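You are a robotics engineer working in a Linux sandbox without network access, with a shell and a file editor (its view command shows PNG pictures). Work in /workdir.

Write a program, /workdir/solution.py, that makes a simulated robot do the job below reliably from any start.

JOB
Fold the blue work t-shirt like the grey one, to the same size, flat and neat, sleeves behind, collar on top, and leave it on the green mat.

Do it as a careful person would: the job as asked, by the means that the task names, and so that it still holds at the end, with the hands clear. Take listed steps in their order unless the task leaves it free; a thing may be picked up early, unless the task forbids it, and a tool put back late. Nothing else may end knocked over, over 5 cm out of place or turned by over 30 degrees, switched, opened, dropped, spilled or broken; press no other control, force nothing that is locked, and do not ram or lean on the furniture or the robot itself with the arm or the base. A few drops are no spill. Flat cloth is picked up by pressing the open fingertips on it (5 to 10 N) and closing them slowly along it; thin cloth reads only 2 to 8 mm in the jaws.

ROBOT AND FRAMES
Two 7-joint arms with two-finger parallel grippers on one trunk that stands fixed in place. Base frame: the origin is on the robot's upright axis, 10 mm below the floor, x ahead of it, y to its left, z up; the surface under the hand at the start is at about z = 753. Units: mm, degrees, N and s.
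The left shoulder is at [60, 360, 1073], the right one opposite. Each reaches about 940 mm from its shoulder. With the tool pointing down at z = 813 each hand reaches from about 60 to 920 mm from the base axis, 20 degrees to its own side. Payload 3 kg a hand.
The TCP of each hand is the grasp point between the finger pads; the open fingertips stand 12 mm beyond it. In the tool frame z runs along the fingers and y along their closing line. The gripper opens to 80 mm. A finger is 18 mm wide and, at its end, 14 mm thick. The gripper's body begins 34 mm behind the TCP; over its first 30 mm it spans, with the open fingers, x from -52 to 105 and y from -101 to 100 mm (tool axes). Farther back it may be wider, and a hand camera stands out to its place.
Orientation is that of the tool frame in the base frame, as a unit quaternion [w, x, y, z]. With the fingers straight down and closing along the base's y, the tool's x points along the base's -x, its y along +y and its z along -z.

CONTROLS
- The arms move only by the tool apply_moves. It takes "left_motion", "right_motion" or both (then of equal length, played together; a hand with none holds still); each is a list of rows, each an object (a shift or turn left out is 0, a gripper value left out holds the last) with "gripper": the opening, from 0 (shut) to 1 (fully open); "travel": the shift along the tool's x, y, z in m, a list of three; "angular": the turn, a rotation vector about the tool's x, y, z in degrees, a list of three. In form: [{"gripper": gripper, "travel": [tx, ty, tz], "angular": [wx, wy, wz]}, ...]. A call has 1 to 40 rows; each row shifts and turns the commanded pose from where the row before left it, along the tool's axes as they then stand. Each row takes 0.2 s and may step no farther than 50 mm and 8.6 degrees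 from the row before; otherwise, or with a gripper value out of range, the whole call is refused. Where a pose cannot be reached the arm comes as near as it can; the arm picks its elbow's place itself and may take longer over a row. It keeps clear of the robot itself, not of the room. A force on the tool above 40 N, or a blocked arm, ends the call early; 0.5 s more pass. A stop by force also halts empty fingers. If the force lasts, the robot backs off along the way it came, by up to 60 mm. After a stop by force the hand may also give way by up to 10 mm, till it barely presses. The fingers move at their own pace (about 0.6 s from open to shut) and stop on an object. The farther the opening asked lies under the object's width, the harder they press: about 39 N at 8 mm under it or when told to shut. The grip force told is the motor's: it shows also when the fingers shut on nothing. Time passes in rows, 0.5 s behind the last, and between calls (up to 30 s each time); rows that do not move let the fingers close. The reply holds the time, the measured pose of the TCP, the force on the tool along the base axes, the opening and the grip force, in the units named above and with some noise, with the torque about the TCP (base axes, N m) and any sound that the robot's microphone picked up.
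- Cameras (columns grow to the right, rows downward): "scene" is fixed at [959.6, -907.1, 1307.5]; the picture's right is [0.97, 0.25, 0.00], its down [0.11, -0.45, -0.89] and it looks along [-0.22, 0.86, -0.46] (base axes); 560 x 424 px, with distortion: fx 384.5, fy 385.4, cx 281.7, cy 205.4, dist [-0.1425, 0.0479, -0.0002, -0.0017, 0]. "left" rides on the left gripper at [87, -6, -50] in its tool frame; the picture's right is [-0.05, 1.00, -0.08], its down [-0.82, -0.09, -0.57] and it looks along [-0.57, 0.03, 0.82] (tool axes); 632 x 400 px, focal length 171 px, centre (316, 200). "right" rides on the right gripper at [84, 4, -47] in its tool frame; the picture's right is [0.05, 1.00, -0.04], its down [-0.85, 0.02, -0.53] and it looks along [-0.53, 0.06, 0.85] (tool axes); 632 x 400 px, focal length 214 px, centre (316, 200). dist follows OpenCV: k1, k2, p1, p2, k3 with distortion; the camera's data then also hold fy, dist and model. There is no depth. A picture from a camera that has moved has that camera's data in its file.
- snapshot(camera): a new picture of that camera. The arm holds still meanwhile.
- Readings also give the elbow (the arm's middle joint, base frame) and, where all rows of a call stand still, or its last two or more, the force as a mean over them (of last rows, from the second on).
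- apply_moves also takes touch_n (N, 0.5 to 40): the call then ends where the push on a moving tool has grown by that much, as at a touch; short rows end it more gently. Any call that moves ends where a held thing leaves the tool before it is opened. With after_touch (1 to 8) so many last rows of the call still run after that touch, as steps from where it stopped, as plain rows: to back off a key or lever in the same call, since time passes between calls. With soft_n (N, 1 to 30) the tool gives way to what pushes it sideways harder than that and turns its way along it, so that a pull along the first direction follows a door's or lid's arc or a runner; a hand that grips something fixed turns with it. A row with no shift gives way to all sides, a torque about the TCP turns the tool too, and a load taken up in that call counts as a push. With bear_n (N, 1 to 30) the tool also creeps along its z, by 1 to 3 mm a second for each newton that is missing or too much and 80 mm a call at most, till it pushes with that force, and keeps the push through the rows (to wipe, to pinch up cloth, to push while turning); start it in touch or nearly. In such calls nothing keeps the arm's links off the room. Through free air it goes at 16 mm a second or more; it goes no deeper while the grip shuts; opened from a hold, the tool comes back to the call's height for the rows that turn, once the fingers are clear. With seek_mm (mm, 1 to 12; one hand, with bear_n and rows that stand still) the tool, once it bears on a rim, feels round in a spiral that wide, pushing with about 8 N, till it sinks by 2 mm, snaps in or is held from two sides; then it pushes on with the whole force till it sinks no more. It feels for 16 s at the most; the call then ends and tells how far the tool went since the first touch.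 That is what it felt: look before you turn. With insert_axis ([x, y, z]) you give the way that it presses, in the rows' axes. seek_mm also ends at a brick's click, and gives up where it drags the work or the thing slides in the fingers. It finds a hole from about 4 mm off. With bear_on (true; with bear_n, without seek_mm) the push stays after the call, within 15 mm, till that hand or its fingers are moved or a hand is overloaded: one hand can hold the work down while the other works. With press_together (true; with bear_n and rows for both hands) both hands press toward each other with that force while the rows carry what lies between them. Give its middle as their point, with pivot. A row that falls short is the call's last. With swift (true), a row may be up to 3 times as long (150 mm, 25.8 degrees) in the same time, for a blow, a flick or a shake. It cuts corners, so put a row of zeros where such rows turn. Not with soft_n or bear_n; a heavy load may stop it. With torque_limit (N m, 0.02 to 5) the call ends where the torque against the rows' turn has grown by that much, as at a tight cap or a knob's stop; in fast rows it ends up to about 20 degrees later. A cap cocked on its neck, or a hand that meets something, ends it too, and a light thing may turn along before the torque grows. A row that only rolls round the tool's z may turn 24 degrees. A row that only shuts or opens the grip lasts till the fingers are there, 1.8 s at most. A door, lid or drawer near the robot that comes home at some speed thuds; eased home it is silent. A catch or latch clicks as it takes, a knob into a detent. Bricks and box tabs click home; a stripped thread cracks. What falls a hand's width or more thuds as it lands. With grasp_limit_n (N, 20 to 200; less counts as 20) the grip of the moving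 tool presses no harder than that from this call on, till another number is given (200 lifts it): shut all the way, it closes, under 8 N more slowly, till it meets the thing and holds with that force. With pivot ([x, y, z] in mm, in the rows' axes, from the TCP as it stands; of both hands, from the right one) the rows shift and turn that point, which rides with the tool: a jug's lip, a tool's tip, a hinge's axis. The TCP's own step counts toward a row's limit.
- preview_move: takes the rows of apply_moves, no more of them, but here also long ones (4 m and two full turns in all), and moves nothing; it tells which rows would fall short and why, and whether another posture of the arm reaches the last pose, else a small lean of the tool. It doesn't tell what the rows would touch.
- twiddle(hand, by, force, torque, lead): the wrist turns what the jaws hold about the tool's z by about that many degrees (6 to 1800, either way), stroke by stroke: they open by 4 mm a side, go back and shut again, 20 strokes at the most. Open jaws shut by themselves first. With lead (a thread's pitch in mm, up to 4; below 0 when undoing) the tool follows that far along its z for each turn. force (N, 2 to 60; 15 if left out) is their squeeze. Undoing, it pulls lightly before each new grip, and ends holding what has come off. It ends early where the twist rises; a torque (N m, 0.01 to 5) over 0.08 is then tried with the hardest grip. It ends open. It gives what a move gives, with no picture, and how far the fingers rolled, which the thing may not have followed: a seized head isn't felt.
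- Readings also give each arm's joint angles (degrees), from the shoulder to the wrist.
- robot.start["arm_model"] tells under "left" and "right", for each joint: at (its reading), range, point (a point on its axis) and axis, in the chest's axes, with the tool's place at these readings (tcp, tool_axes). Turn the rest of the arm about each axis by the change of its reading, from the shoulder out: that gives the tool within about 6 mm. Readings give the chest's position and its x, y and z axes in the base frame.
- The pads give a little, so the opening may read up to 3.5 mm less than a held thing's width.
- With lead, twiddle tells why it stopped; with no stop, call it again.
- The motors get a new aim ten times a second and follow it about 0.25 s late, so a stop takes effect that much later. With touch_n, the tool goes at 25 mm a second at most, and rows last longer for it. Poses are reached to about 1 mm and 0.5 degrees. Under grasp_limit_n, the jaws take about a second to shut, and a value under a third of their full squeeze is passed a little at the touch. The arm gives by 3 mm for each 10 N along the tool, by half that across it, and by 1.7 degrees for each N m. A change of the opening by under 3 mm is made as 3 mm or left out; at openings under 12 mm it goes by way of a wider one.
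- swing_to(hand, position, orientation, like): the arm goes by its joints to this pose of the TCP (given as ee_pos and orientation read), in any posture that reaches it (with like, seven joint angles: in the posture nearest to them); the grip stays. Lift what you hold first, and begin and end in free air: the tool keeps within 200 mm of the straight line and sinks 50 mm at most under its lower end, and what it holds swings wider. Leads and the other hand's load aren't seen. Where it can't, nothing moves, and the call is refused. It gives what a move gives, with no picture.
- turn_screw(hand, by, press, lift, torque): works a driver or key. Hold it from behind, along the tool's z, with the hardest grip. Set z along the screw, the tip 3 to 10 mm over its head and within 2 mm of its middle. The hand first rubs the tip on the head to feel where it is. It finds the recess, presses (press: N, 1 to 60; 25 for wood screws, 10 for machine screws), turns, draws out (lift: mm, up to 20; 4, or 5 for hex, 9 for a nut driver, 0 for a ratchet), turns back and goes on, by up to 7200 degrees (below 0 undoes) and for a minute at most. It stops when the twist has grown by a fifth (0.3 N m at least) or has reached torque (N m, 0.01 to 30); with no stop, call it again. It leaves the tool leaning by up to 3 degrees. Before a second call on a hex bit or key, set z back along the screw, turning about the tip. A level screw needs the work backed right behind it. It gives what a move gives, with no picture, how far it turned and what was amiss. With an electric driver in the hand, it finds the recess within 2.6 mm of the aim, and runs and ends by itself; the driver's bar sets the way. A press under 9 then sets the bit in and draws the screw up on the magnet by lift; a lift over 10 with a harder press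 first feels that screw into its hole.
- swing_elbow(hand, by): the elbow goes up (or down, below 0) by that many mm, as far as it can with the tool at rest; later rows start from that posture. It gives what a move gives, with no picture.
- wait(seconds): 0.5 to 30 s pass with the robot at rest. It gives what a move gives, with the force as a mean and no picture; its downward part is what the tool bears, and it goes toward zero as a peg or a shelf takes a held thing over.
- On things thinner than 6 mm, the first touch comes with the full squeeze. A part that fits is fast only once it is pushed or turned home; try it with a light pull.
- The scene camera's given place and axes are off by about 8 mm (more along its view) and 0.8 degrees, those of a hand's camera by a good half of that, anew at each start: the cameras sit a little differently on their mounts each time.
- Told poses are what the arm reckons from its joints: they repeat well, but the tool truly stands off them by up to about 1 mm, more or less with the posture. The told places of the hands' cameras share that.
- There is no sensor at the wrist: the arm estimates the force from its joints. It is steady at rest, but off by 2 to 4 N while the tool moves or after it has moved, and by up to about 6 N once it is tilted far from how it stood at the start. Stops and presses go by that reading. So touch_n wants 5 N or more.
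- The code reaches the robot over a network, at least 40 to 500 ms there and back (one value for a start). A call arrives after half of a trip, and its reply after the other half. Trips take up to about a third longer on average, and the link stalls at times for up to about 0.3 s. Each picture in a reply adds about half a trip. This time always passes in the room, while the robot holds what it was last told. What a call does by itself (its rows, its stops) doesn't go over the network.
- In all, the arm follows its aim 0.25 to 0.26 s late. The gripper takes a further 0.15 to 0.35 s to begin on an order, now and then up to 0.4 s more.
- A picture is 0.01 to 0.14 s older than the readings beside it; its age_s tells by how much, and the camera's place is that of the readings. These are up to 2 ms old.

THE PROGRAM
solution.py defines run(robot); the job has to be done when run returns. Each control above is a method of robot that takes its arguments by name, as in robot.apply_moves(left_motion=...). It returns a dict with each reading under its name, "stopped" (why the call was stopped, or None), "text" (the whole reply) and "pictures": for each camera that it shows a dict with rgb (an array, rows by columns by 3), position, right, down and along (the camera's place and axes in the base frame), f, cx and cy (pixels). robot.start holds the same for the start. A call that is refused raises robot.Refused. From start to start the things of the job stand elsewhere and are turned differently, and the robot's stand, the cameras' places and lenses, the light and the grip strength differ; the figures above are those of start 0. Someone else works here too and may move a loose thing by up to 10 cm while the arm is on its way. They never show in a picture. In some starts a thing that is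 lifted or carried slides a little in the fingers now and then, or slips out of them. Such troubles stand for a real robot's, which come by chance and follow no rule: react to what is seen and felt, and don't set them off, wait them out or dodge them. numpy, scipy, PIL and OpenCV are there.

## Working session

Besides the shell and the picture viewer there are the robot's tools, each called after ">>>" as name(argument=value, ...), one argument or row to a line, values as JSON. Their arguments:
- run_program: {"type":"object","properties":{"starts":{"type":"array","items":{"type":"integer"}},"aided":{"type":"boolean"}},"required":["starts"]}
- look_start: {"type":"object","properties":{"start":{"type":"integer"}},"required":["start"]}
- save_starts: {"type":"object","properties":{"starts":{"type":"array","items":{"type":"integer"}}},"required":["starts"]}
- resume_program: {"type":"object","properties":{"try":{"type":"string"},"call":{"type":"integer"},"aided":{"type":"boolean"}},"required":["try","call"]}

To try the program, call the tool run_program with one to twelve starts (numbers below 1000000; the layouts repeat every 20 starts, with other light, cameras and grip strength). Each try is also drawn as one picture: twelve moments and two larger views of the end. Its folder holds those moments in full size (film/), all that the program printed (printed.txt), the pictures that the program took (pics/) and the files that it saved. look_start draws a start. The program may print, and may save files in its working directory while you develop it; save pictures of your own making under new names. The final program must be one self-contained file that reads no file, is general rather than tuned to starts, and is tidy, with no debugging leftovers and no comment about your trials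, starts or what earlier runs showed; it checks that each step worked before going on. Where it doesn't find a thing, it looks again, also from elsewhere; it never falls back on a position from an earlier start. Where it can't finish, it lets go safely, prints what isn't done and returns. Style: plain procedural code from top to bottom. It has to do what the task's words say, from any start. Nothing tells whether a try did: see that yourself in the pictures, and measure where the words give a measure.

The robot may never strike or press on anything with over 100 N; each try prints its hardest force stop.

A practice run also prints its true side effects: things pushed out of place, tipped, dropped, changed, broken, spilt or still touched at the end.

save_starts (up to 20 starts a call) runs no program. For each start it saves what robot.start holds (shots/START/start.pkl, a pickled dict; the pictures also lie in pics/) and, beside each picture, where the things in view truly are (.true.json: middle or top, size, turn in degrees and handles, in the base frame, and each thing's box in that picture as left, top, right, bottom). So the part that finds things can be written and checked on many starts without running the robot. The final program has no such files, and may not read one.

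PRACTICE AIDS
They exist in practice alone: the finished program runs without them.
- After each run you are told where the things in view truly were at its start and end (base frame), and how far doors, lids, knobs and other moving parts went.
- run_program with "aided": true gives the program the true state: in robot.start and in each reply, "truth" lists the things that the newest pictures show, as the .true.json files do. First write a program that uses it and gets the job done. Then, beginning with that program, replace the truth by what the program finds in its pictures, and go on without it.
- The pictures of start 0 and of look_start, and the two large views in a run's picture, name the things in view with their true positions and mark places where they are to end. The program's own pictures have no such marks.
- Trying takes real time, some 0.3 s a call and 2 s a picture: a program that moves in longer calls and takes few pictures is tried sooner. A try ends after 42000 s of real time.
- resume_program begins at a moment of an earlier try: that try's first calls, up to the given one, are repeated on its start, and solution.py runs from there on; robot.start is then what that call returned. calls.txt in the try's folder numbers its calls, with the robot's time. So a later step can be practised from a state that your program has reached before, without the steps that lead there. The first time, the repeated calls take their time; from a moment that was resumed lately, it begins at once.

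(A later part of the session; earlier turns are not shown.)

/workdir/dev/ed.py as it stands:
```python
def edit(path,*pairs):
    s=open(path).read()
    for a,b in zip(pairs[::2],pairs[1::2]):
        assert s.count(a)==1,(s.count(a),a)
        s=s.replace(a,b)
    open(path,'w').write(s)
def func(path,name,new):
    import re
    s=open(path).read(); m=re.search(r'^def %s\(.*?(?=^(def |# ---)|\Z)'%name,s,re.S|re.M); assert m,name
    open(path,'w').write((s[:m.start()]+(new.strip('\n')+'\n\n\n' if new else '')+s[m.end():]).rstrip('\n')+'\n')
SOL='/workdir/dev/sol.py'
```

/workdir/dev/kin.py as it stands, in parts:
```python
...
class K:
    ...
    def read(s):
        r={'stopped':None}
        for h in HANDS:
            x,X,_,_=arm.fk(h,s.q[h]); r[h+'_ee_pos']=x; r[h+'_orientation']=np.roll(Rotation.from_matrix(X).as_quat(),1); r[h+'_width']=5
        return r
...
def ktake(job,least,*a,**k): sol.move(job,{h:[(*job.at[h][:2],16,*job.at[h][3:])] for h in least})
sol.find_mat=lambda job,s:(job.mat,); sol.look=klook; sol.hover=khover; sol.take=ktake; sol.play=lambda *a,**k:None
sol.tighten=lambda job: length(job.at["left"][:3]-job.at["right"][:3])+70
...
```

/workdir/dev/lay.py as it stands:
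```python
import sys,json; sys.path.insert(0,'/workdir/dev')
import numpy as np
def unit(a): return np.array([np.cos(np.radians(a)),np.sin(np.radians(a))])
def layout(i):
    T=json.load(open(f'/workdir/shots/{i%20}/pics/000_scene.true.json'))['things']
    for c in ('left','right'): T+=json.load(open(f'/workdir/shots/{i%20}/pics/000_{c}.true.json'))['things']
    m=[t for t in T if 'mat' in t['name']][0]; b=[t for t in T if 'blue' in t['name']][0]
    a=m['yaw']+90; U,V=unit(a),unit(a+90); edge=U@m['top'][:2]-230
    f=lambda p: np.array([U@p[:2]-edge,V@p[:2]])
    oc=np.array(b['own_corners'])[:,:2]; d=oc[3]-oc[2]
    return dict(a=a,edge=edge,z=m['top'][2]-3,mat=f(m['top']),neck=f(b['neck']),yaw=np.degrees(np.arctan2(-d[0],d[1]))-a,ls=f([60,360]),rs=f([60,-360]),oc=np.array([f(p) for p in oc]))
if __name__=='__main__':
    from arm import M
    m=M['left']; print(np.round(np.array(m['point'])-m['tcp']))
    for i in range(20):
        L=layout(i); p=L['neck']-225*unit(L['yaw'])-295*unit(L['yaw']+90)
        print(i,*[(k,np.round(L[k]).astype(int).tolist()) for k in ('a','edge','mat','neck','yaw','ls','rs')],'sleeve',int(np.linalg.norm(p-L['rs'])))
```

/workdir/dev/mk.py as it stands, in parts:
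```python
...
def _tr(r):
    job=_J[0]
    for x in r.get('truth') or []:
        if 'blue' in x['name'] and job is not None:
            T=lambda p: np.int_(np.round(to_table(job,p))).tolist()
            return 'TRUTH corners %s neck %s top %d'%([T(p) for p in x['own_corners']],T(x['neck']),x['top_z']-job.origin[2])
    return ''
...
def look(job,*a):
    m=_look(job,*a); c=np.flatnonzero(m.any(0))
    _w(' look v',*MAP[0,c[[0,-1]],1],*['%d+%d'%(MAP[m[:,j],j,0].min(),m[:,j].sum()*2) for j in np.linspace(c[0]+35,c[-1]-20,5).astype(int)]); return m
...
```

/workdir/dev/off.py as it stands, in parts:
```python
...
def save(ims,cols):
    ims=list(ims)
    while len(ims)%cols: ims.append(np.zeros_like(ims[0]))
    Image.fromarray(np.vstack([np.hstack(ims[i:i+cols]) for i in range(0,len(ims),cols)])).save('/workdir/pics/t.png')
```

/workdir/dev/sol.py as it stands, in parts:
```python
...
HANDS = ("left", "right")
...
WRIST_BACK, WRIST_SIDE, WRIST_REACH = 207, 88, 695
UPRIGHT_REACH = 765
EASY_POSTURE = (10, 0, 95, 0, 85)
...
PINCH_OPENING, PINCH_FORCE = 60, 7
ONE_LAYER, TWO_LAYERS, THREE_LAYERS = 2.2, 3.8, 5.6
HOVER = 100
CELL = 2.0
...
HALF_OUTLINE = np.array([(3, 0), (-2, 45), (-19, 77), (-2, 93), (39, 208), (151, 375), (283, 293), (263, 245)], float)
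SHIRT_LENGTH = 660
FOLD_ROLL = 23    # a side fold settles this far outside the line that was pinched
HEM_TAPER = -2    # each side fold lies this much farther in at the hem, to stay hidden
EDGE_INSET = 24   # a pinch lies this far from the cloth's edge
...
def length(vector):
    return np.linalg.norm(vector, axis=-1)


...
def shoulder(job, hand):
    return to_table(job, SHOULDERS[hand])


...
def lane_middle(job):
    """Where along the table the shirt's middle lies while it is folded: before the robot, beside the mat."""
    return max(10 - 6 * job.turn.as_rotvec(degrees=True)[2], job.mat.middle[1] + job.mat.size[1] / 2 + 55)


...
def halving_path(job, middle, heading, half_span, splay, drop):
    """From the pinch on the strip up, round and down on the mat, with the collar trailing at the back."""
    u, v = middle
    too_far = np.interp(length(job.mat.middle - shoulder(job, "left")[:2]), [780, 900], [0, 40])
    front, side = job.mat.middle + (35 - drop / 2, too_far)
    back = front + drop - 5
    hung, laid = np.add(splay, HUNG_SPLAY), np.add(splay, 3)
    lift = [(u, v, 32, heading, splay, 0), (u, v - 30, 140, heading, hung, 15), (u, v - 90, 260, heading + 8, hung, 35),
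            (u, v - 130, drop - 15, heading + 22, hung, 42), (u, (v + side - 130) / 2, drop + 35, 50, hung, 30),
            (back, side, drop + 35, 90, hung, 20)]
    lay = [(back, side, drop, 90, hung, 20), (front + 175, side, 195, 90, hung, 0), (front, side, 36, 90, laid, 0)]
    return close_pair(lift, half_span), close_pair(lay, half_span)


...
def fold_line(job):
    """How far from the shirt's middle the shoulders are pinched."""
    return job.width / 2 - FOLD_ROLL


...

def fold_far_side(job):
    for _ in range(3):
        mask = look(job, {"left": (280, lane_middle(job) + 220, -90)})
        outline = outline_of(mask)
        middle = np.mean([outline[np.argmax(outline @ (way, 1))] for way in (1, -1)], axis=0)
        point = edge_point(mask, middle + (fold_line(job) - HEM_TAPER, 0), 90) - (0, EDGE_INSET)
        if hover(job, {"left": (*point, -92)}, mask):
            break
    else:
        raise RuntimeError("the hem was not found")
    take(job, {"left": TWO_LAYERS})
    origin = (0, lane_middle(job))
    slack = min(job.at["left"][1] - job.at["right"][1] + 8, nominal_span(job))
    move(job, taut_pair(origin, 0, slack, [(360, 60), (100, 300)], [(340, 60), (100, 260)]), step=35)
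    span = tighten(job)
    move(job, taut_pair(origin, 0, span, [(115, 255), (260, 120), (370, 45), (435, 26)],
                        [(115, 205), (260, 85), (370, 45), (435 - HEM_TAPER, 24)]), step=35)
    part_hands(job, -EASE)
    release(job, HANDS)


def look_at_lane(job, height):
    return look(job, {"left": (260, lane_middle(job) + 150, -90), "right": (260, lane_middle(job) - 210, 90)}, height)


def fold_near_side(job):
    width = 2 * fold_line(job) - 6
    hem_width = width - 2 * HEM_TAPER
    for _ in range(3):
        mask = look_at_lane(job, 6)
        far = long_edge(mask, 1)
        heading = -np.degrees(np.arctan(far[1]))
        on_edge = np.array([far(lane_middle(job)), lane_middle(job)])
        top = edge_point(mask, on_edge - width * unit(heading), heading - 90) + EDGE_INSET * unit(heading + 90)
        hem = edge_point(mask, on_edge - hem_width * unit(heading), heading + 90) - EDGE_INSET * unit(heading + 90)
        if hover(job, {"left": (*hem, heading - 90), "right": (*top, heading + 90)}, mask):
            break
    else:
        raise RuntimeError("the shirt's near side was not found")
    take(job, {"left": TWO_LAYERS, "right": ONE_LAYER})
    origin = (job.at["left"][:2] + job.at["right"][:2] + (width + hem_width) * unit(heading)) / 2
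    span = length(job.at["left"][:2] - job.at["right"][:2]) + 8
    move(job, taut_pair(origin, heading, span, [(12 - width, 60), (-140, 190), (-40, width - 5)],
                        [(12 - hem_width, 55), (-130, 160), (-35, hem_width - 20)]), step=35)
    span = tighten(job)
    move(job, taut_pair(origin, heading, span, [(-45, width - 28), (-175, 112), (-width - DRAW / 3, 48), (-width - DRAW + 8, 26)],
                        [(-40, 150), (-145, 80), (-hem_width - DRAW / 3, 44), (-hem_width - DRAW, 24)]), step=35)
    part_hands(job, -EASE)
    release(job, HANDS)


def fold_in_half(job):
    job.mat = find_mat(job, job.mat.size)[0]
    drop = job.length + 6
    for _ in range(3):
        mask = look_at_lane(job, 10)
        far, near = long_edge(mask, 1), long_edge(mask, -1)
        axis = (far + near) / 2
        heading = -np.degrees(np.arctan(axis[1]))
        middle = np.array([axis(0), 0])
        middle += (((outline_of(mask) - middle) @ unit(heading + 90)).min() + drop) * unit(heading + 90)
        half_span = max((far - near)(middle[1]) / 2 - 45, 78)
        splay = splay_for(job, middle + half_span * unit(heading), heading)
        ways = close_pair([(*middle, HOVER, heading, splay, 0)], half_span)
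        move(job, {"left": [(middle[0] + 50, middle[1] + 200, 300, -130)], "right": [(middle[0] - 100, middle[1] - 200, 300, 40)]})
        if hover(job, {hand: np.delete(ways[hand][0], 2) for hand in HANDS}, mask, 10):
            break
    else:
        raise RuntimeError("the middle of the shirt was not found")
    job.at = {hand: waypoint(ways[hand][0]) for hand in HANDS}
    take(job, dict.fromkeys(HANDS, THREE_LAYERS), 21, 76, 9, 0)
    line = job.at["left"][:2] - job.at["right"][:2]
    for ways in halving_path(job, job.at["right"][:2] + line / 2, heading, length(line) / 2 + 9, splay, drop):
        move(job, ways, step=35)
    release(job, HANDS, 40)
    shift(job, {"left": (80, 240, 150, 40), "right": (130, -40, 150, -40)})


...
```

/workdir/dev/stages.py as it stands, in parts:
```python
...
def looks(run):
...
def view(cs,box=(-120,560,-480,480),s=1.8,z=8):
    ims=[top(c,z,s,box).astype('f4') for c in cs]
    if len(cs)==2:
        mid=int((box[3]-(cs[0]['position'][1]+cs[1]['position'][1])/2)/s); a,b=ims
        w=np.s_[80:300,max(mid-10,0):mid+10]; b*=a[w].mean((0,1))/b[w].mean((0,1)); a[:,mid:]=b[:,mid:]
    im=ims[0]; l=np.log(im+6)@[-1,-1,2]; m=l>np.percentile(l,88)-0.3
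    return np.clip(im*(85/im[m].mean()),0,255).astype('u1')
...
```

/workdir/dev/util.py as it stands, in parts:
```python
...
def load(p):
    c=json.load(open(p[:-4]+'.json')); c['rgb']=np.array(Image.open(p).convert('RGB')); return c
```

View /workdir/pics/t.png

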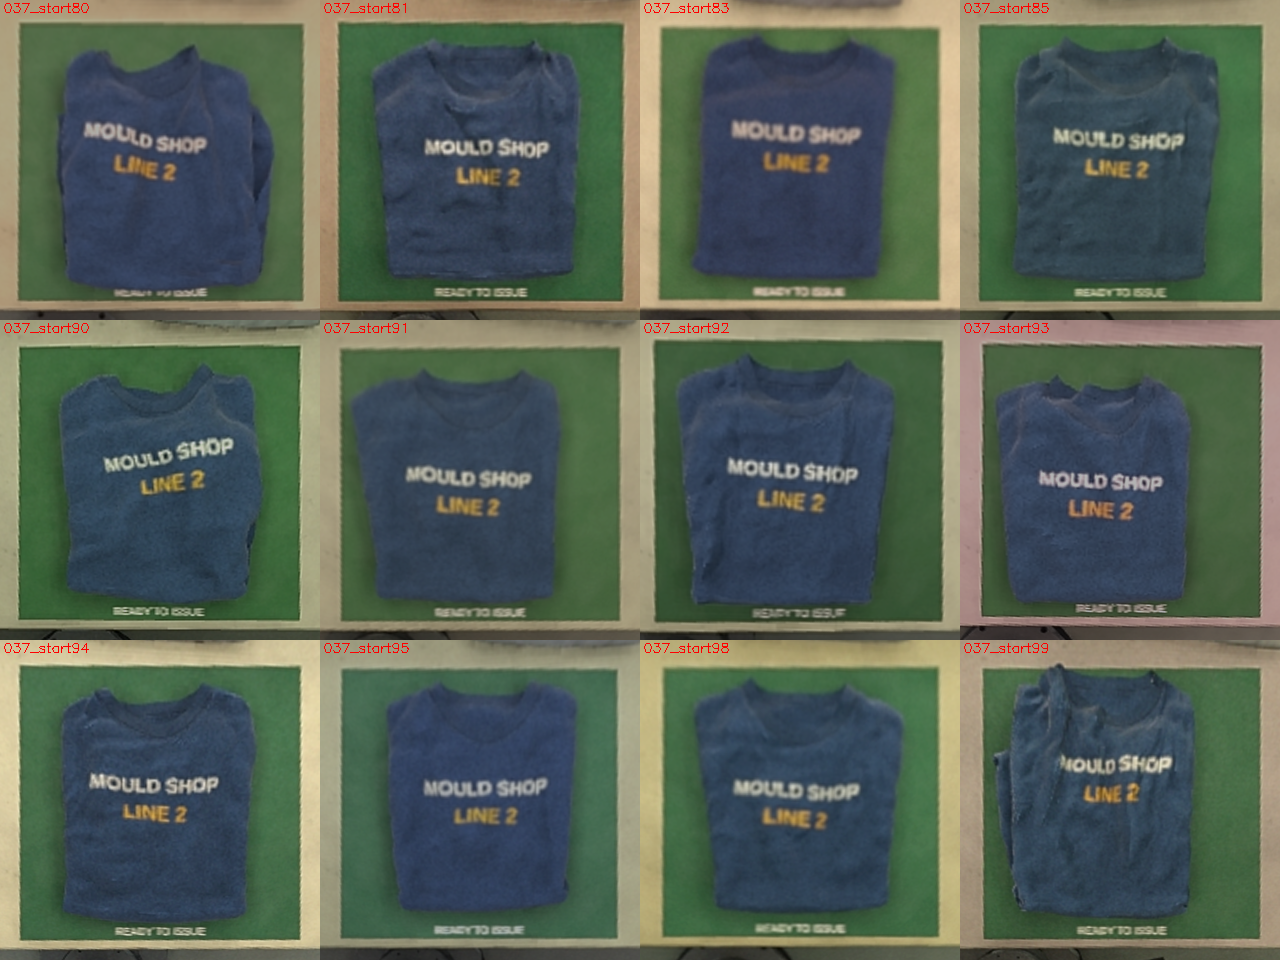

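```bash
cd /workdir; python3 - <<'EOF'
import pickle,glob,sys,json,numpy as np
sys.path.insert(0,'dev')
R=[]
for r in sorted(glob.glob('runs/03[247]_*')):
    st=pickle.load(open(sorted(glob.glob(r+'/state_*.pkl'))[6],'rb'))
    f=json.load(open(r+'/pics/000_right.json')) if glob.glob(r+'/pics/000_right.json') else json.load(open(glob.glob(r+'/pics/000_right*.json')[0]))
    R.append([*st['mat'].size,st['length'],st['width'],st['scale'] or 1,f.get('f',0)])
R=np.array(R); print(R.mean(0).round(3),R.std(0).round(3)); print(np.corrcoef(R.T).round(2)); print(R[-12:].round(2))
EOF
for r in runs/03[246]_*; do echo ${r##*_start} $(sed -n '/^fold_in_half/,$p' $r/log.txt | grep -B1 "^ -> pinch" | grep -o "w[0-9.]*/[0-9]*\|^--" | tr '\n' ' ' | sed 's/w//g; s/ -- /, /g') $(grep -h -m1 "folded shirt:" $r/printed.txt | cut -c14-24); done | paste - - -
```

```text
[422.549 433.182 357.762 286.831   1.    191.947] [4.382e+00 4.301e+00 6.264e+00 3.810e+00 1.000e-02 1.501e+01]
[[ 1.    0.94  0.31  0.44  0.07 -0.2 ]
 [ 0.94  1.    0.21  0.39  0.04 -0.23]
 [ 0.31  0.21  1.    0.87  0.21 -0.11]
 [ 0.44  0.39  0.87  1.    0.24  0.  ]
 [ 0.07  0.04  0.21  0.24  1.    0.14]
 [-0.2  -0.23 -0.11  0.    0.14  1.  ]]
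[[428.   440.   358.1  288.96   1.   180.5 ]
 [426.   438.   362.12 291.72   1.   180.7 ]
 [420.   432.   349.4  282.22   0.99 203.9 ]
 [426.   436.   363.18 294.55   1.01 214.5 ]
 [424.   434.   352.4  285.1    1.03 205.6 ]
 [424.   432.   357.95 285.8    1.01 190.8 ]
 [434.   442.   366.   292.     0.99 171.1 ]
 [418.92 430.27 354.22 284.44   1.   182.8 ]
 [424.   434.   351.44 283.08   1.   206.4 ]
 [418.   430.   345.21 280.29   0.99 203.2 ]
 [414.   426.   345.31 279.16   1.   187.1 ]
 [418.   430.   368.88 296.3    1.01 213.9 ]]
20 6.3/18 7.0/19 314 x 360	21 7.4/30 6.5/20 338 x 370	22 8.1/18 6.5/15 296 x 340
23 7.4/18 7.0/19 308 x 354	24 8.0/18 7.6/4 378 x 372	25 5.3/22 8.4/6, 5.0/28, 8.4/6 326 x 361
26 4.8/42 5.7/42, 5.9/42 309 x 360	27 8.9/6 8.9/5 318 x 371	28 2.3/28 3.5/30, 3.2/42 6.4/29, 3.2/41, 3.2/40 362 x 363
29 7.8/25 9.0/5 318 x 360	30 8.6/7 3.5/25	31 7.0/28 6.0/28 320 x 368
32 7.4/31 8.4/28 297 x 343	33 7.0/26 7.2/39 290 x 330	34 5.8/40 6.1/22 308 x 352
35 7.6/15 6.6/15 288 x 350	36 7.4/22 7.4/19 294 x 350	37 7.0/10 7.9/19 300 x 359
38	39 7.0/15 8.8/21 296 x 335	41 6.9/23 5.5/40 282 x 350
48 6.5/20 6.3/21 294 x 360	50 6.5/18 6.0/19 305 x 346	51 7.5/32 7.5/32 278 x 352
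60 6.6/19 8.2/5, 6.2/22 295 x 343	62 7.9/30 6.1/23 278 x 360	63 7.2/17 6.9/12 290 x 346
64 7.0/27 6.0/36 293 x 390	65 6.5/20 5.5/34 299 x 280	66 6.5/22 6.8/19 310 x 370
67 7.1/14 8.1/21 306 x 362	69 8.7/6 6.8/19 307 x 347	70 6.8/22 8.4/6 304 x 356
76 8.2/12 7.9/12 302 x 349	78 6.8/21 6.1/22 324 x 368	79 8.1/21 7.0/12 295 x 343
```

```bash
cd /workdir; sed -n '/^fold_in_half/,/^pat_flat/p' runs/037_start99/log.txt | tail -16 | cut -c1-420; echo;  sed -n '/^fold_in_half/,/^pat_flat/p' runs/037_start93/log.txt | tail -9 | cut -c1-300; grep -n "out of reach" runs/037_start99/log.txt | cut -c1-14
```

```text
  87 t=183.0 l[368, 124, 19] F[0, 1, 9] w8.9/27 j12,68,29,64,-26,64,-147 r[209, 114, 18] F[-2, -2, 8] w7.3/31 j27,39,9,117,-62,20,100
  88 t=184.8 l[368, 125, 20] F[0, 0, 1] w8.6/27 j12,68,29,64,-25,65,-147 r[207, 113, 20] F[-2, -2, 0] w7.3/31 j27,39,9,118,-63,20,100
 -> pinch None  
  89 t=192.0 l[418, -225, 407] F[2, 3, -1] w7.6/23 j45,76,27,21,-6,14,-81 r[416, -411, 409] F[2, 0, -2] w6.9/31 j84,-62,-81,100,-28,79,-69 left hand out of reach, approached as far as the arm can: row 31 (row 31: the arm is stretched; short by 18.0 mm and 4.0 degrees)
  90 t=193.1 l[417, -227, 407] F[0, 0, 0] w7.6/23 j44,72,25,29,-4,10,-81 r[429, -421, 410] F[0, 3, -3] w6.9/31 j88,-62,-83,95,-28,82,-72 left hand out of reach, approached as far as the arm can: row 1 (row 1: the arm is stretched; short by 18.0 mm and 4.0 degrees)
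  91 t=194.1 l[417, -227, 407] F[0, 0, -1] w7.6/22 j44,72,25,29,-4,10,-81 r[435, -425, 410] F[0, 4, -3] w6.9/30 j89,-62,-84,92,-28,84,-74 left hand out of reach, approached as far as the arm can: row 1 (row 1: the arm is stretched; short by 18.0 mm and 5.0 degrees)
  92 t=195.0 l[417, -227, 407] F[0, -1, -1] w7.6/23 j44,72,25,29,-4,10,-81 r[438, -428, 410] F[0, 5, -4] w6.9/31 j90,-62,-84,90,-28,85,-74 left hand out of reach, approached as far as the arm can: row 1 (row 1: the arm is stretched; short by 18.0 mm and 5.0 degrees)
  93 t=196.1 l[417, -227, 407] F[0, -3, -2] w7.6/23 j44,72,25,28,-4,10,-80 r[440, -429, 410] F[0, 5, -4] w6.9/31 j91,-63,-84,90,-28,85,-75 left hand out of reach, approached as far as the arm can: row 1 (row 1: the arm is stretched; short by 17.0 mm and 4.0 degrees)
  94 t=197.0 l[417, -227, 407] F[0, -3, -2] w7.6/23 j44,72,25,27,-3,11,-80 r[441, -431, 402] F[0, 6, -2] w6.9/30 j91,-63,-85,90,-29,85,-76 left hand out of reach, approached as far as the arm can: row 1 (row 1: the arm is stretched; short by 19.0 mm and 5.0 degrees)
  95 t=198.1 l[418, -227, 404] F[1, -3, -3] w7.6/23 j44,72,24,28,-4,10,-80 r[441, -431, 388] F[0, 6, -2] w6.9/30 j91,-64,-86,91,-29,84,-76 left hand out of reach, approached as far as the arm can: row 1 (row 1: the arm is stretched; short by 23.0 mm and 4.0 degrees)
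  96 t=199.2 l[415, -231, 396] F[1, -2, -3] w7.6/23 j46,74,22,24,-2,12,-78 r[428, -433, 370] F[3, 4, -1] w6.9/31 j87,-64,-86,96,-30,81,-76 left hand out of reach, approached as far as the arm can: row 1 (row 1: the arm is stretched; short by 20.0 mm and 4.0 degrees)
  97 t=203.7 l[75, -253, 38] F[0, 1, 1] w6.9/20 j62,52,8,90,4,26,-39 r[71, -432, 39] F[3, -1, -2] w6.9/30 j44,-61,-114,157,-63,58,-78
  98 t=205.1 l[74, -252, 37] F[0, 2, -1] w39.9/0 j62,52,8,90,4,26,-39 r[71, -432, 38] F[2, -2, -2] w39.9/0 j45,-61,-114,157,-63,58,-78
  99 t=206.6 l[72, -251, 105] F[0, 3, -1] w39.9/0 j61,44,9,93,4,32,-38 r[72, -432, 106] F[1, -3, -1] w39.9/0 j34,-60,-97,161,-53,64,-80
  100 t=209.6 l[152, -13, 256] F[0, 3, -1] w39.9/0 j53,9,-3,124,6,33,-16 r[201, -473, 255] F[-1, -1, -2] w39.9/0 j30,-59,-73,155,-46,52,-42
pat_flat from call 100

  91 t=178.2 l[373, 10, 17] F[1, 0, 9] w8.0/19 j12,68,26,63,-24,60,-142 r[221, 10, 18] F[1, -1, 9] w7.6/18 j33,41,1,114,-49,14,80
  92 t=179.8 l[372, 11, 18] F[-1, 0, 3] w7.2/16 j12,67,26,63,-24,61,-142 r[218, 9, 18] F[2, 0, 1] w7.6/17 j33,41,1,114,-49,14,80
 -> pinch None  
  93 t=186.0 l[436, -247, 394] F[1, -2, -1] w6.8/16 j37,65,8,39,-9,5,-51 r[436, -418, 394] F[2, 3, -1] w7.2/17 j131,-57,-108,59,-18,89,-83
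  94 t=190.6 l[80, -246, 37] F[2, -4, 1] w6.8/15 j48,49,12,95,-7,28,-29 r[77, -421, 37] F[3, 4, 0] w7.2/17 j90,-40,-125,154,-46,21,-82
  95 t=192.3 l[79, -246, 37] F[1, -2, 1] w39.9/0 j48,49,12,95,-7,28,-29 r[78, -423, 37] F[1, 1, 0] w40.3/0 j90,-40,-124,153,-45,22,-83
  96 t=193.7 l[80, -245, 103] F[0, -1, 0] w39.9/0 j46,42,14,97,-6,34,-29 r[79, -419, 106] F[1, 0, -1] w40.3/0 j71,-37,-102,157,-37,31,-85
  97 t=195.9 l[160, -6, 257] F[1, 0, 0] w39.9/0 j33,6,6,127,2,38,-12 r[209, -459, 256] F[2, 0, -1] w40.3/0 j65,-30,-81,140,-17,37,-54
pat_flat from call 97
132:  89 t=192
133:  90 t=193
134:  91 t=194
135:  92 t=195
136:  93 t=196
137:  94 t=197
138:  95 t=198
139:  96 t=199
```

```bash
cd /workdir; for r in runs/037_*; do echo ${r##*_start} $(sed -n '/^fold_far_side/,/^fold_in_half/p' $r/log.txt | grep "look v" | sed 's/look v/|/; s/\.0//g'); done; cat dev/res.py | head -50
```

```text
80 | -158 286 56+368 74+372 80+388 70+414 66+404 | -420 286 168+294 4+434 150+272 160+268 160+268
81 | -56 404 40+394 46+398 46+414 46+432 44+454 | -294 398 118+338 -24+480 110+346 114+348 120+354
83 | -170 280 62+370 62+386 70+412 76+442 90+422 | -416 268 114+346 16+444 110+338 120+332 130+328
85 | -56 396 44+418 50+432 56+436 60+454 62+444 | -298 390 108+352 -6+464 112+356 114+358 122+358
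90 | -94 344 68+380 68+396 70+410 68+436 78+416 | -370 348 136+320 26+432 138+318 132+340 186+300
91 | -68 376 52+390 56+396 56+410 52+436 50+460 | -314 384 134+326 -12+470 116+342 122+338 130+336
92 | -66 348 40+406 42+420 42+436 44+454 40+472 | -330 358 108+358 -36+498 110+352 118+348 122+348
93 | -100 338 54+392 60+406 64+420 62+444 58+446 | -358 346 136+320 -2+460 120+336 128+332 126+342
94 | -14 424 54+380 60+390 58+402 46+440 44+440 | -282 404 136+316 10+446 136+330 138+332 138+332
95 | -52 394 56+380 54+394 52+410 50+430 52+426 | -304 374 140+314 2+456 120+344 124+344 134+342
98 | -100 342 52+380 60+384 62+402 62+418 60+452 | -316 362 142+316 30+430 128+318 134+314 134+316
99 | -20 422 42+404 42+418 42+432 40+450 38+466 | -266 416 138+324 12+450 106+354 112+354 122+342
"""height maps of the surveys in the given runs (table frame)"""
import os,sys,glob,pickle; sys.path.insert(0,'/workdir/dev')
from util import *
from hmap import hmap
import sol
def cams_of(run,st):
    out=[]
    for f in sorted(glob.glob(run+'/pics/*.png')):
        if 'scene' in f or '/000_' in f: continue
        c=load(f); c['position']=st['turn'].inv().apply(np.array(c['position'])-st['origin'])
        for k in ('right','down','along'): c[k]=st['turn'].inv().apply(c[k])
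        c['file']=f; out.append(c)
    return out
def panel(run,cams,c):
    box=(c[0]-240,c[0]+240,c[1]-240,c[1]+240)
    H,im=hmap(cams,0,box)
    l=np.log(cv2.GaussianBlur(im.astype('f4'),(0,0),0.8)+6); b=l@[-1,-1,2]; m=sol.largest_patch(b>np.percentile(b,85)-0.4)
    cnt=max(cv2.findContours(m.astype('u1'),0,1)[0],key=len); _,size,a=cv2.minAreaRect(cnt); size=np.sort(size)*1.5+1.5
    txt='%s %dx%d fill %.2f h50 %d h95 %d'%(run.split('/')[-1],*size,m.sum()*2.25/size.prod(),*np.percentile(H[m],[50,95])); rows=np.flatnonzero(m.any(1)); print(txt,'widths',[int(m[rows[-1]-int(d/1.5)].sum()*1.5) for d in (25,100,200,280)],'u',int(c[0]+240-1.5*rows[-1]),int(c[0]+240-1.5*rows[0]),'v',*np.int_(240-1.5*np.flatnonzero(m.any(0))[[0,-1]]))
    col=cv2.applyColorMap(np.clip(H*4*m,0,255).astype('u1'),cv2.COLORMAP_JET)[...,::-1]
    im=np.clip(im*(75/im[m].mean()),0,255).astype('u1')
    col=cv2.resize(col,None,fx=1.25,fy=1.25); im=cv2.resize(im,None,fx=1.25,fy=1.25)
    for a in range(20,390,25):
        for b in range(20,390,25):
            if m[int(a/1.25),int(b/1.25)]: cv2.putText(col,'%d'%H[int(a/1.25),int(b/1.25)],(b-7,a+4),0,0.33,(0,0,0))
    cv2.putText(im,txt,(3,14),0,0.45,(255,0,0))
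    return np.vstack([im,col]) if os.environ.get('H') else cv2.resize(im,(340,340),interpolation=cv2.INTER_AREA)
if __name__=='__main__':
    P=[]
    for run in sys.argv[1:]:
        ss=sorted(glob.glob(run+'/survey_*.pkl'))
        if not ss: continue
        st,c=pickle.load(open(ss[-1],'rb')); cams=cams_of(run,st)
        snaps=[int(l.split()[0]) for l in open(run+'/log.txt') if ' snap ' in l]
        for s in ss:
            n=int(s[-7:-4]); k=len(cams)-sum(x>n for x in snaps)
            P.append(panel(run,cams[k:k+5],pickle.load(open(s,'rb'))[1]))
    n=min(len(P),4)
    while len(P)%n: P.append(0*P[0])
    Image.fromarray(np.vstack([np.hstack(P[i:i+n]) for i in range(0,len(P),n)])).save('/workdir/pics/t.png')
```

```bash
cd /workdir; cat dev/stages.py | head -40; sed -n '/^fold_far_side/,/^fold_near_side/p' runs/037_start80/log.txt | cut -c1-200; for r in runs/03[246]_*; do echo ${r##*_start} $(sed -n '/^fold_near_side/,/^fold_in_half/p' $r/log.txt | grep "look v" | sed 's/look v/|/; s/\.0//g'); done | paste - -
```

```text
"""top views of all high looks of the given runs"""
from res import *
def looks(run):
    st=pickle.load(open(sorted(glob.glob(run+'/state_*.pkl'))[-1],'rb')); cams=cams_of(run,st)
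    stage=''; k=0; out=[]; last=-9
    for l in open(run+'/log.txt'):
        w=l.split()
        if 'from call' in l and w[0] not in ('hover','pinch','tighten'): stage=w[0]
        if ' snap ' in l:
            c=cams[k]; k+=1; n=int(w[0])
            if c['position'][2]>400 and stage not in ('','find_model','survey'):
                if n==last+1: out[-1][2].append(c)
                else: out.append((stage,n,[c],l))
                last=n
    return out
def view(cs,box=(-120,560,-480,480),s=1.8,z=8):
    ims=[top(c,z,s,box).astype('f4') for c in cs]
    if len(cs)==2:
        mid=int((box[3]-(cs[0]['position'][1]+cs[1]['position'][1])/2)/s); a,b=ims
        w=np.s_[80:300,max(mid-10,0):mid+10]; b*=a[w].mean((0,1))/b[w].mean((0,1)); a[:,mid:]=b[:,mid:]
    im=ims[0]; l=np.log(im+6)@[-1,-1,2]; m=l>np.percentile(l,88)-0.3
    return np.clip(im*(85/im[m].mean()),0,255).astype('u1')
if __name__=='__main__':
    import re
    cols=int(sys.argv[1]); sel=eval('np.s_[%s]'%sys.argv[2]); P=[]; box=(-120,560,-480,480); s=960*cols/1600.
    for run in sys.argv[3:]:
        for stage,n,cs,l in [x for x in looks(run) if x[0].startswith('fold')][sel]:
            im=view(cs,box,s); cv2.putText(im,'%s %s %d'%(run.split('/')[-1],stage,n),(3,12),0,0.42,(255,0,0))
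            for u in range(0,501,100):
                for v in range(-400,401,100): cv2.drawMarker(im,(int((box[3]-v)/s),int((box[1]-u)/s)),(255,0,0),0,3)
            for i,p in enumerate(re.findall(r'\[(-?\d+), (-?\d+), -?\d+\]',l)): cv2.circle(im,(int((box[3]-int(p[1]))/s),int((box[1]-int(p[0]))/s)),3,[(255,255,0),(0,255,0),(0,255,0),(255,255,0),(255,0,255)][i%5],-1)
            P.append(im)
        while len(P)%cols and len(looks(run)[sel])>1: P.append(0*P[0])
    while len(P)%cols: P.append(0*P[0])
    Image.fromarray(np.vstack([np.hstack(P[i:i+cols]) for i in range(0,len(P),cols)])).save('/workdir/pics/t.png')
fold_far_side from call 41
  42 t=90.3 l[282, 167, 489] F[1, 0, 0] w44.6/0 j26,-3,-11,96,-14,93,-64 r[381, -366, 26] F[-1, 1, 1] w3.4/15 j-9,59,26,78,-30,50,-75
  43 snap left TRUTH corners [[463, 210, 20], [86, 250, 8], [-13, -239, -54], [264, -193, 7]] neck [283, -366, 4] top 28
 look v -158.0 286.0 56+368 74+372 80+388 70+414 66+404
hover from call 43
  44 t=93.8 l[383, 262, 101] F[1, 1, -1] w59.5/0 j11,28,-14,116,11,38,-92 r[381, -366, 26] F[-1, 1, 2] w3.4/15 j-9,59,26,78,-30,50,-75
  45 snap left TRUTH corners [[463, 210, 20], [86, 250, 8], [-13, -239, -54], [264, -193, 7]] neck [283, -366, 4] top 28
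 -> hover True {'left': [383.0, 261.0, 100.0, -92.0, 0.0, 0.0], 'right': [381.0, -362.0, 26.0, 90.0, 0.0, 0.0]} {'left': [385.0, 262.0, -92.0]}
pinch from call 45
  46 t=95.1 l[383, 261, 17] F[1, -1, 1] w59.5/0 j8,38,-11,114,14,29,-93 r[381, -366, 26] F[0, 1, 0] w3.4/15 j-9,59,26,78,-30,50,-75
  47 t=96.4 l[384, 261, 13] F[0, 1, 4] w59.7/0 j8,39,-10,114,14,28,-93 r[381, -366, 26] F[0, 1, 0] w3.4/16 j-9,59,26,78,-30,50,-75
  48 t=97.5 l[384, 261, 13] F[-2, 2, 8] w59.8/1 j8,39,-10,114,14,29,-93 r[381, -366, 26] F[0, 1, 0] w3.4/15 j-9,59,26,78,-30,50,-75
  49 t=101.1 l[384, 261, 13] F[-2, 1, 7] w3.4/24 j8,39,-10,114,14,28,-93 r[381, -366, 26] F[0, 1, 0] w3.4/16 j-9,59,26,78,-30,50,-75
  50 t=102.7 l[383, 261, 15] F[1, 0, -1] w3.4/24 j8,38,-10,114,14,29,-93 r[381, -366, 26] F[0, 1, 0] w3.4/15 j-9,59,26,78,-30,50,-75
 -> pinch None  
  51 t=105.8 l[100, 246, 260] F[1, 0, -3] w3.4/24 j17,-37,-11,162,-8,55,-66 r[100, -350, 298] F[0, 2, -2] w3.4/16 j-28,-20,39,139,15,58,-100
tighten from call 51
  52 t=106.6 l[100, 265, 261] F[0, -2, -3] w3.4/24 j16,-38,-13,163,-10,55,-68 r[100, -369, 300] F[0, 2, -2] w3.4/15 j-30,-20,38,139,15,58,-102
  53 t=107.5 l[99, 276, 260] F[0, -2, -2] w3.4/24 j14,-39,-14,163,-11,56,-70 r[100, -379, 301] F[-1, 2, 0] w3.4/16 j-30,-20,37,139,15,58,-103
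  54 t=108.3 l[101, 283, 260] F[0, -1, -2] w3.4/24 j14,-40,-14,163,-11,56,-70 r[100, -387, 299] F[0, 4, 0] w3.4/16 j-30,-20,37,139,14,58,-104
  55 t=109.0 l[100, 288, 260] F[0, -3, -1] w3.4/24 j13,-40,-15,164,-12,56,-71 r[100, -392, 300] F[-1, 4, -1] w3.4/15 j-31,-20,36,139,14,58,-104
 -> tighten 681.395198893533  
  56 t=112.6 l[436, 289, 23] F[-2, -2, -1] w3.4/24 j8,44,-14,102,17,36,-96 r[435, -394, 26] F[-3, 3, 0] w3.4/16 j-5,70,25,55,-28,59,-82
  57 t=113.5 l[438, 280, 23] F[0, -2, -2] w3.4/25 j8,44,-14,101,17,36,-95 r[435, -383, 26] F[-1, 0, 1] w3.4/15 j-5,69,25,57,-28,57,-81
  58 t=114.7 l[438, 280, 23] F[0, -1, -2] w36.3/0 j8,44,-14,101,17,36,-95 r[435, -383, 26] F[-1, 0, -1] w36.3/0 j-5,69,25,57,-28,57,-81
  59 t=116.1 l[437, 278, 94] F[1, 1, -1] w36.3/0 j10,36,-16,104,14,42,-93 r[435, -382, 95] F[1, 1, -2] w36.3/0 j-5,63,26,57,-26,65,-81
fold_near_side from call 59
20 | -404 274 106+360 -10+474 100+354 106+348 112+344	21 | -300 384 116+326 -26+470 102+352 112+348 116+346
22 | -382 308 100+354 -6+460 104+344 106+342 106+344	23 | -412 258 118+334 -8+464 112+344 120+342 136+318
24 | -318 370 114+340 6+448 108+350 110+352 118+352	25 | -314 366 106+350 -24+484 104+352 112+354 122+346
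26 | -406 278 144+308 -10+470 116+358 120+362 128+352	27 | -370 308 118+346 6+454 118+338 122+342 132+340
28 | -318 358 108+344 -16+466 102+354 108+356 118+352	29 | -388 304 100+358 -6+464 104+340 110+340 114+342
30 | -366 326 122+340 12+444 108+334 110+340 110+350	31 | -310 372 148+314 -4+470 110+350 118+346 122+346
32 | -352 348 120+352 -2+468 120+346 124+346 124+348	33 | -348 342 120+330 2+452 122+330 130+324 130+326
34 | -258 412 128+324 -26+474 112+338 118+336 122+336	35 | -282 396 110+346 -6+460 110+338 114+334 114+344
36 | -386 278 130+328 -20+478 108+344 116+334 124+332	37 | -328 358 124+340 -14+472 108+346 118+342 122+342
38 | -342 344 152+308 2+458 124+340 126+342 132+338	39 | -286 410 136+322 -14+474 120+334 130+324 138+316
41 | -308 368 128+334 18+450 128+334 130+340 132+352	48 | -288 396 124+338 -2+470 108+356 116+352 122+358
50 | -362 318 134+328 6+460 122+340 134+336 148+320	51 | -302 384 104+358 -4+468 112+348 116+344 116+356
60 | -392 300 98+364 -6+466 102+354 104+356 104+366	62 | -346 334 114+350 8+460 118+344 120+348 120+358
63 | -408 270 130+330 34+432 140+322 138+322 128+334	64 | -302 384 144+310 -2+452 130+320 138+316 136+318
65 | -312 378 164+296 2+466 124+342 132+340 146+330	66 | -390 310 154+312 -12+472 116+328 126+320 132+322
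67 | -358 316 108+352 -2+466 116+336 120+334 118+342	69 | -386 308 144+314 14+446 158+312 174+300 172+284
70 | -344 352 128+344 -18+488 130+346 136+350 148+344	76 | -400 280 118+344 10+454 118+348 122+352 124+354
78 | -332 350 138+328 8+460 126+340 132+346 138+350	79 | -286 426 124+344 30+442 124+348 126+350 122+354
```

```bash
cd /workdir; python3 dev/stages.py 3 :4 runs/037_start80 runs/037_start90 runs/036_start69 >/dev/null; python3 - <<'EOF'
import sys; sys.path.insert(0,'dev')
from stages import *
P=[]
for run in ['runs/037_start80','runs/037_start90','runs/036_start69']:
    L=[x for x in looks(run) if x[0].startswith('fold')]
    L=[L[0],L[1],[x for x in L if x[0]=='fold_in_half' and len(x[2])==2][0]]
    P.append(np.hstack([view(x[2],(-120,560,-480,480),2.1) for x in L]))
Image.fromarray(np.vstack(P)).save('pics/t.png')
EOF
```

```text
(no output)
```

View /workdir/pics/t.png

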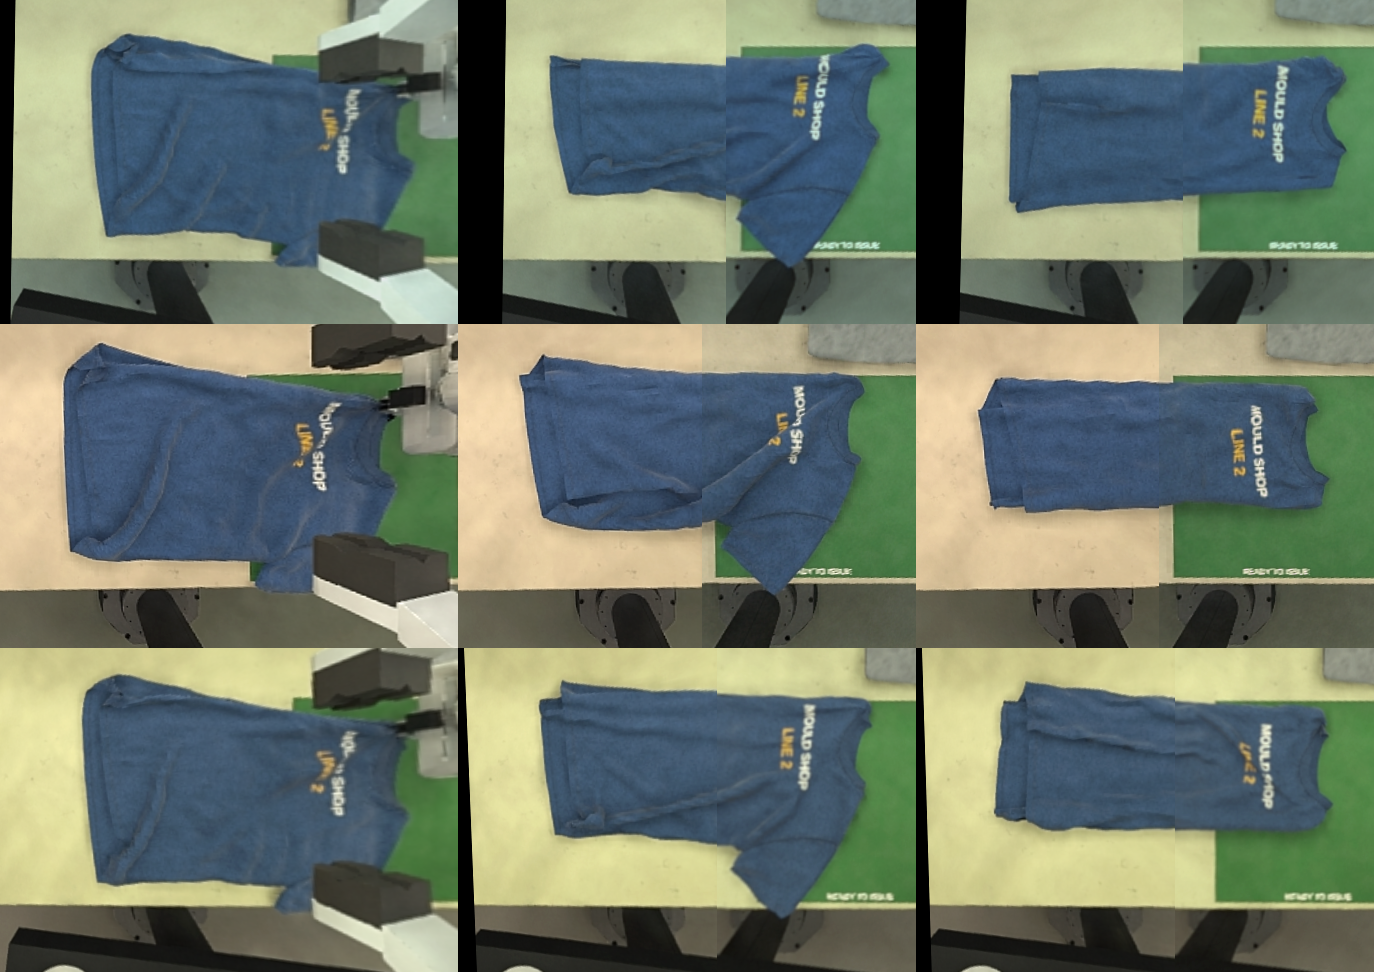

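```bash
cd /workdir/dev; python3 - <<'EOF'
import pickle,glob,sys
from sol import *
for r,p in (('037_start99',(417,-227,407)),('037_start93',(436,-247,394))):
    job=SimpleNamespace(**pickle.load(open(sorted(glob.glob('../runs/%s/state_*.pkl'%r))[-1],'rb')))
    print(shoulder(job,'left').round(),length(np.array(p)-shoulder(job,'left')),job.mat.middle,job.mat.size)
EOF
cat > /tmp/e.py <<'EOF'
from ed import *
edit(SOL,'UPRIGHT_REACH = 765','UPRIGHT_REACH, FULL_REACH = 765, 895',
'ONE_LAYER, TWO_LAYERS, THREE_LAYERS = 2.2, 3.8, 5.6','ONE_LAYER, TWO_LAYERS, ALL_LAYERS = 2.2, 3.8, 6.2',
'(HANDS, THREE_LAYERS), 21, 76, 9, 0)','(HANDS, ALL_LAYERS), 21, 76, 9, -4)',
'FOLD_ROLL = 23 ','FOLD_ROLL = 29 ',
'HEM_TAPER = -2    # each side fold lies this much farther in at the hem, to stay hidden','HEM_FLARE = 9     # the hem is pinched this much farther out than the shoulder',
'fold_line(job) - HEM_TAPER','fold_line(job) + HEM_FLARE',
'435 - HEM_TAPER','435 + HEM_FLARE',
'width - 2 * HEM_TAPER','width + 2 * HEM_FLARE',
'''    too_far = np.interp(length(job.mat.middle - shoulder(job, "left")[:2]), [780, 900], [0, 40])
    front, side = job.mat.middle + (35 - drop / 2, too_far)
''','''    front, side = job.mat.middle + (32 - drop / 2, -6)
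    too_far = length((front + drop, side + half_span, drop + 35) - shoulder(job, "left")) - FULL_REACH
    side += np.interp(too_far, [0, 27], [0, 40])
    front -= np.interp(too_far, [27, 50], [0, 26])
''')
EOF
PYTHONPATH=. python3 /tmp/e.py
```

```text
[-315.  365.  342.] 943.8559130915941 [ 224.00003052 -381.99996948] [417.99993896 429.99993896]
[-280.  360.  338.] 940.3171592606401 [ 224. -368.] [418. 430.]
```

```bash
cd /workdir/dev; cat > /tmp/e.py <<'EOF'
from ed import *
edit(SOL,'765, 895','765, 945',
'''def fold_far_side(job):
    for _ in range(3):
        mask = look(job, {"left": (280, lane_middle(job) + 220, -90)})
''','''def check_depth(mask, depth, work):
    """Checks that the lower part of a shirt that lies along the table is about this deep."""
    depths = CELL * mask.sum(0)[mask.any(0)][-150:-20]
    if abs(np.median(depths) / depth - 1) > 0.3:
        raise RuntimeError("%s did not come out right" % work)


def fold_far_side(job):
    for _ in range(3):
        mask = look(job, {"left": (280, lane_middle(job) + 220, -90)})
        check_depth(mask, 0.9 * SHIRT_WIDTH * job.scale, "the spreading")
''',
'''        mask = look_at_lane(job, 6)
''','''        mask = look_at_lane(job, 6)
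        check_depth(mask, 0.45 * (SHIRT_WIDTH * job.scale + job.width), "the far fold")
''',
'''        mask = look_at_lane(job, 10)
''','''        mask = look_at_lane(job, 10)
        check_depth(mask, 0.9 * job.width, "the near fold")
''',
'SHIRT_LENGTH = 660','SHIRT_LENGTH, SHIRT_WIDTH = 660, 490')
s=open('mk.py').read()
s=s.replace("return 'TRUTH corners %s neck %s top %d'%([T(p) for p in x['own_corners']],T(x['neck']),","return 'TRUTH corners %s neck %s outer %s top %d'%([T(p) for p in x['own_corners']],T(x['neck']),[tuple(T(p)) for p in x['corners']],")
open('mk.py','w').write(s)
s=open('kin.py').read()
s=s.replace("sol.find_mat=","sol.check_depth=lambda *a:None; sol.find_mat=")
open('kin.py','w').write(s)
EOF
PYTHONPATH=. python3 /tmp/e.py; python3 mk.py; python3 kin.py 11 12 13 19
```

```text
11 drag r [ 120 -263]; spread:666<<module>:60 [e6 g449 l0]
12 drag r [ 120 -239]; spread:666<<module>:60 [e3 g449 l0]
13 drag r [ 100 -412]; spread:666<<module>:60 [e0 g449 l0]; fold_in_half:755<<module>:63 [e2 g42 l0]
19 drag r [ 140 -222]; spread:666<<module>:60 [e12 g449 l0]; fold_in_half:755<<module>:63 [e64 g35 l0]
```

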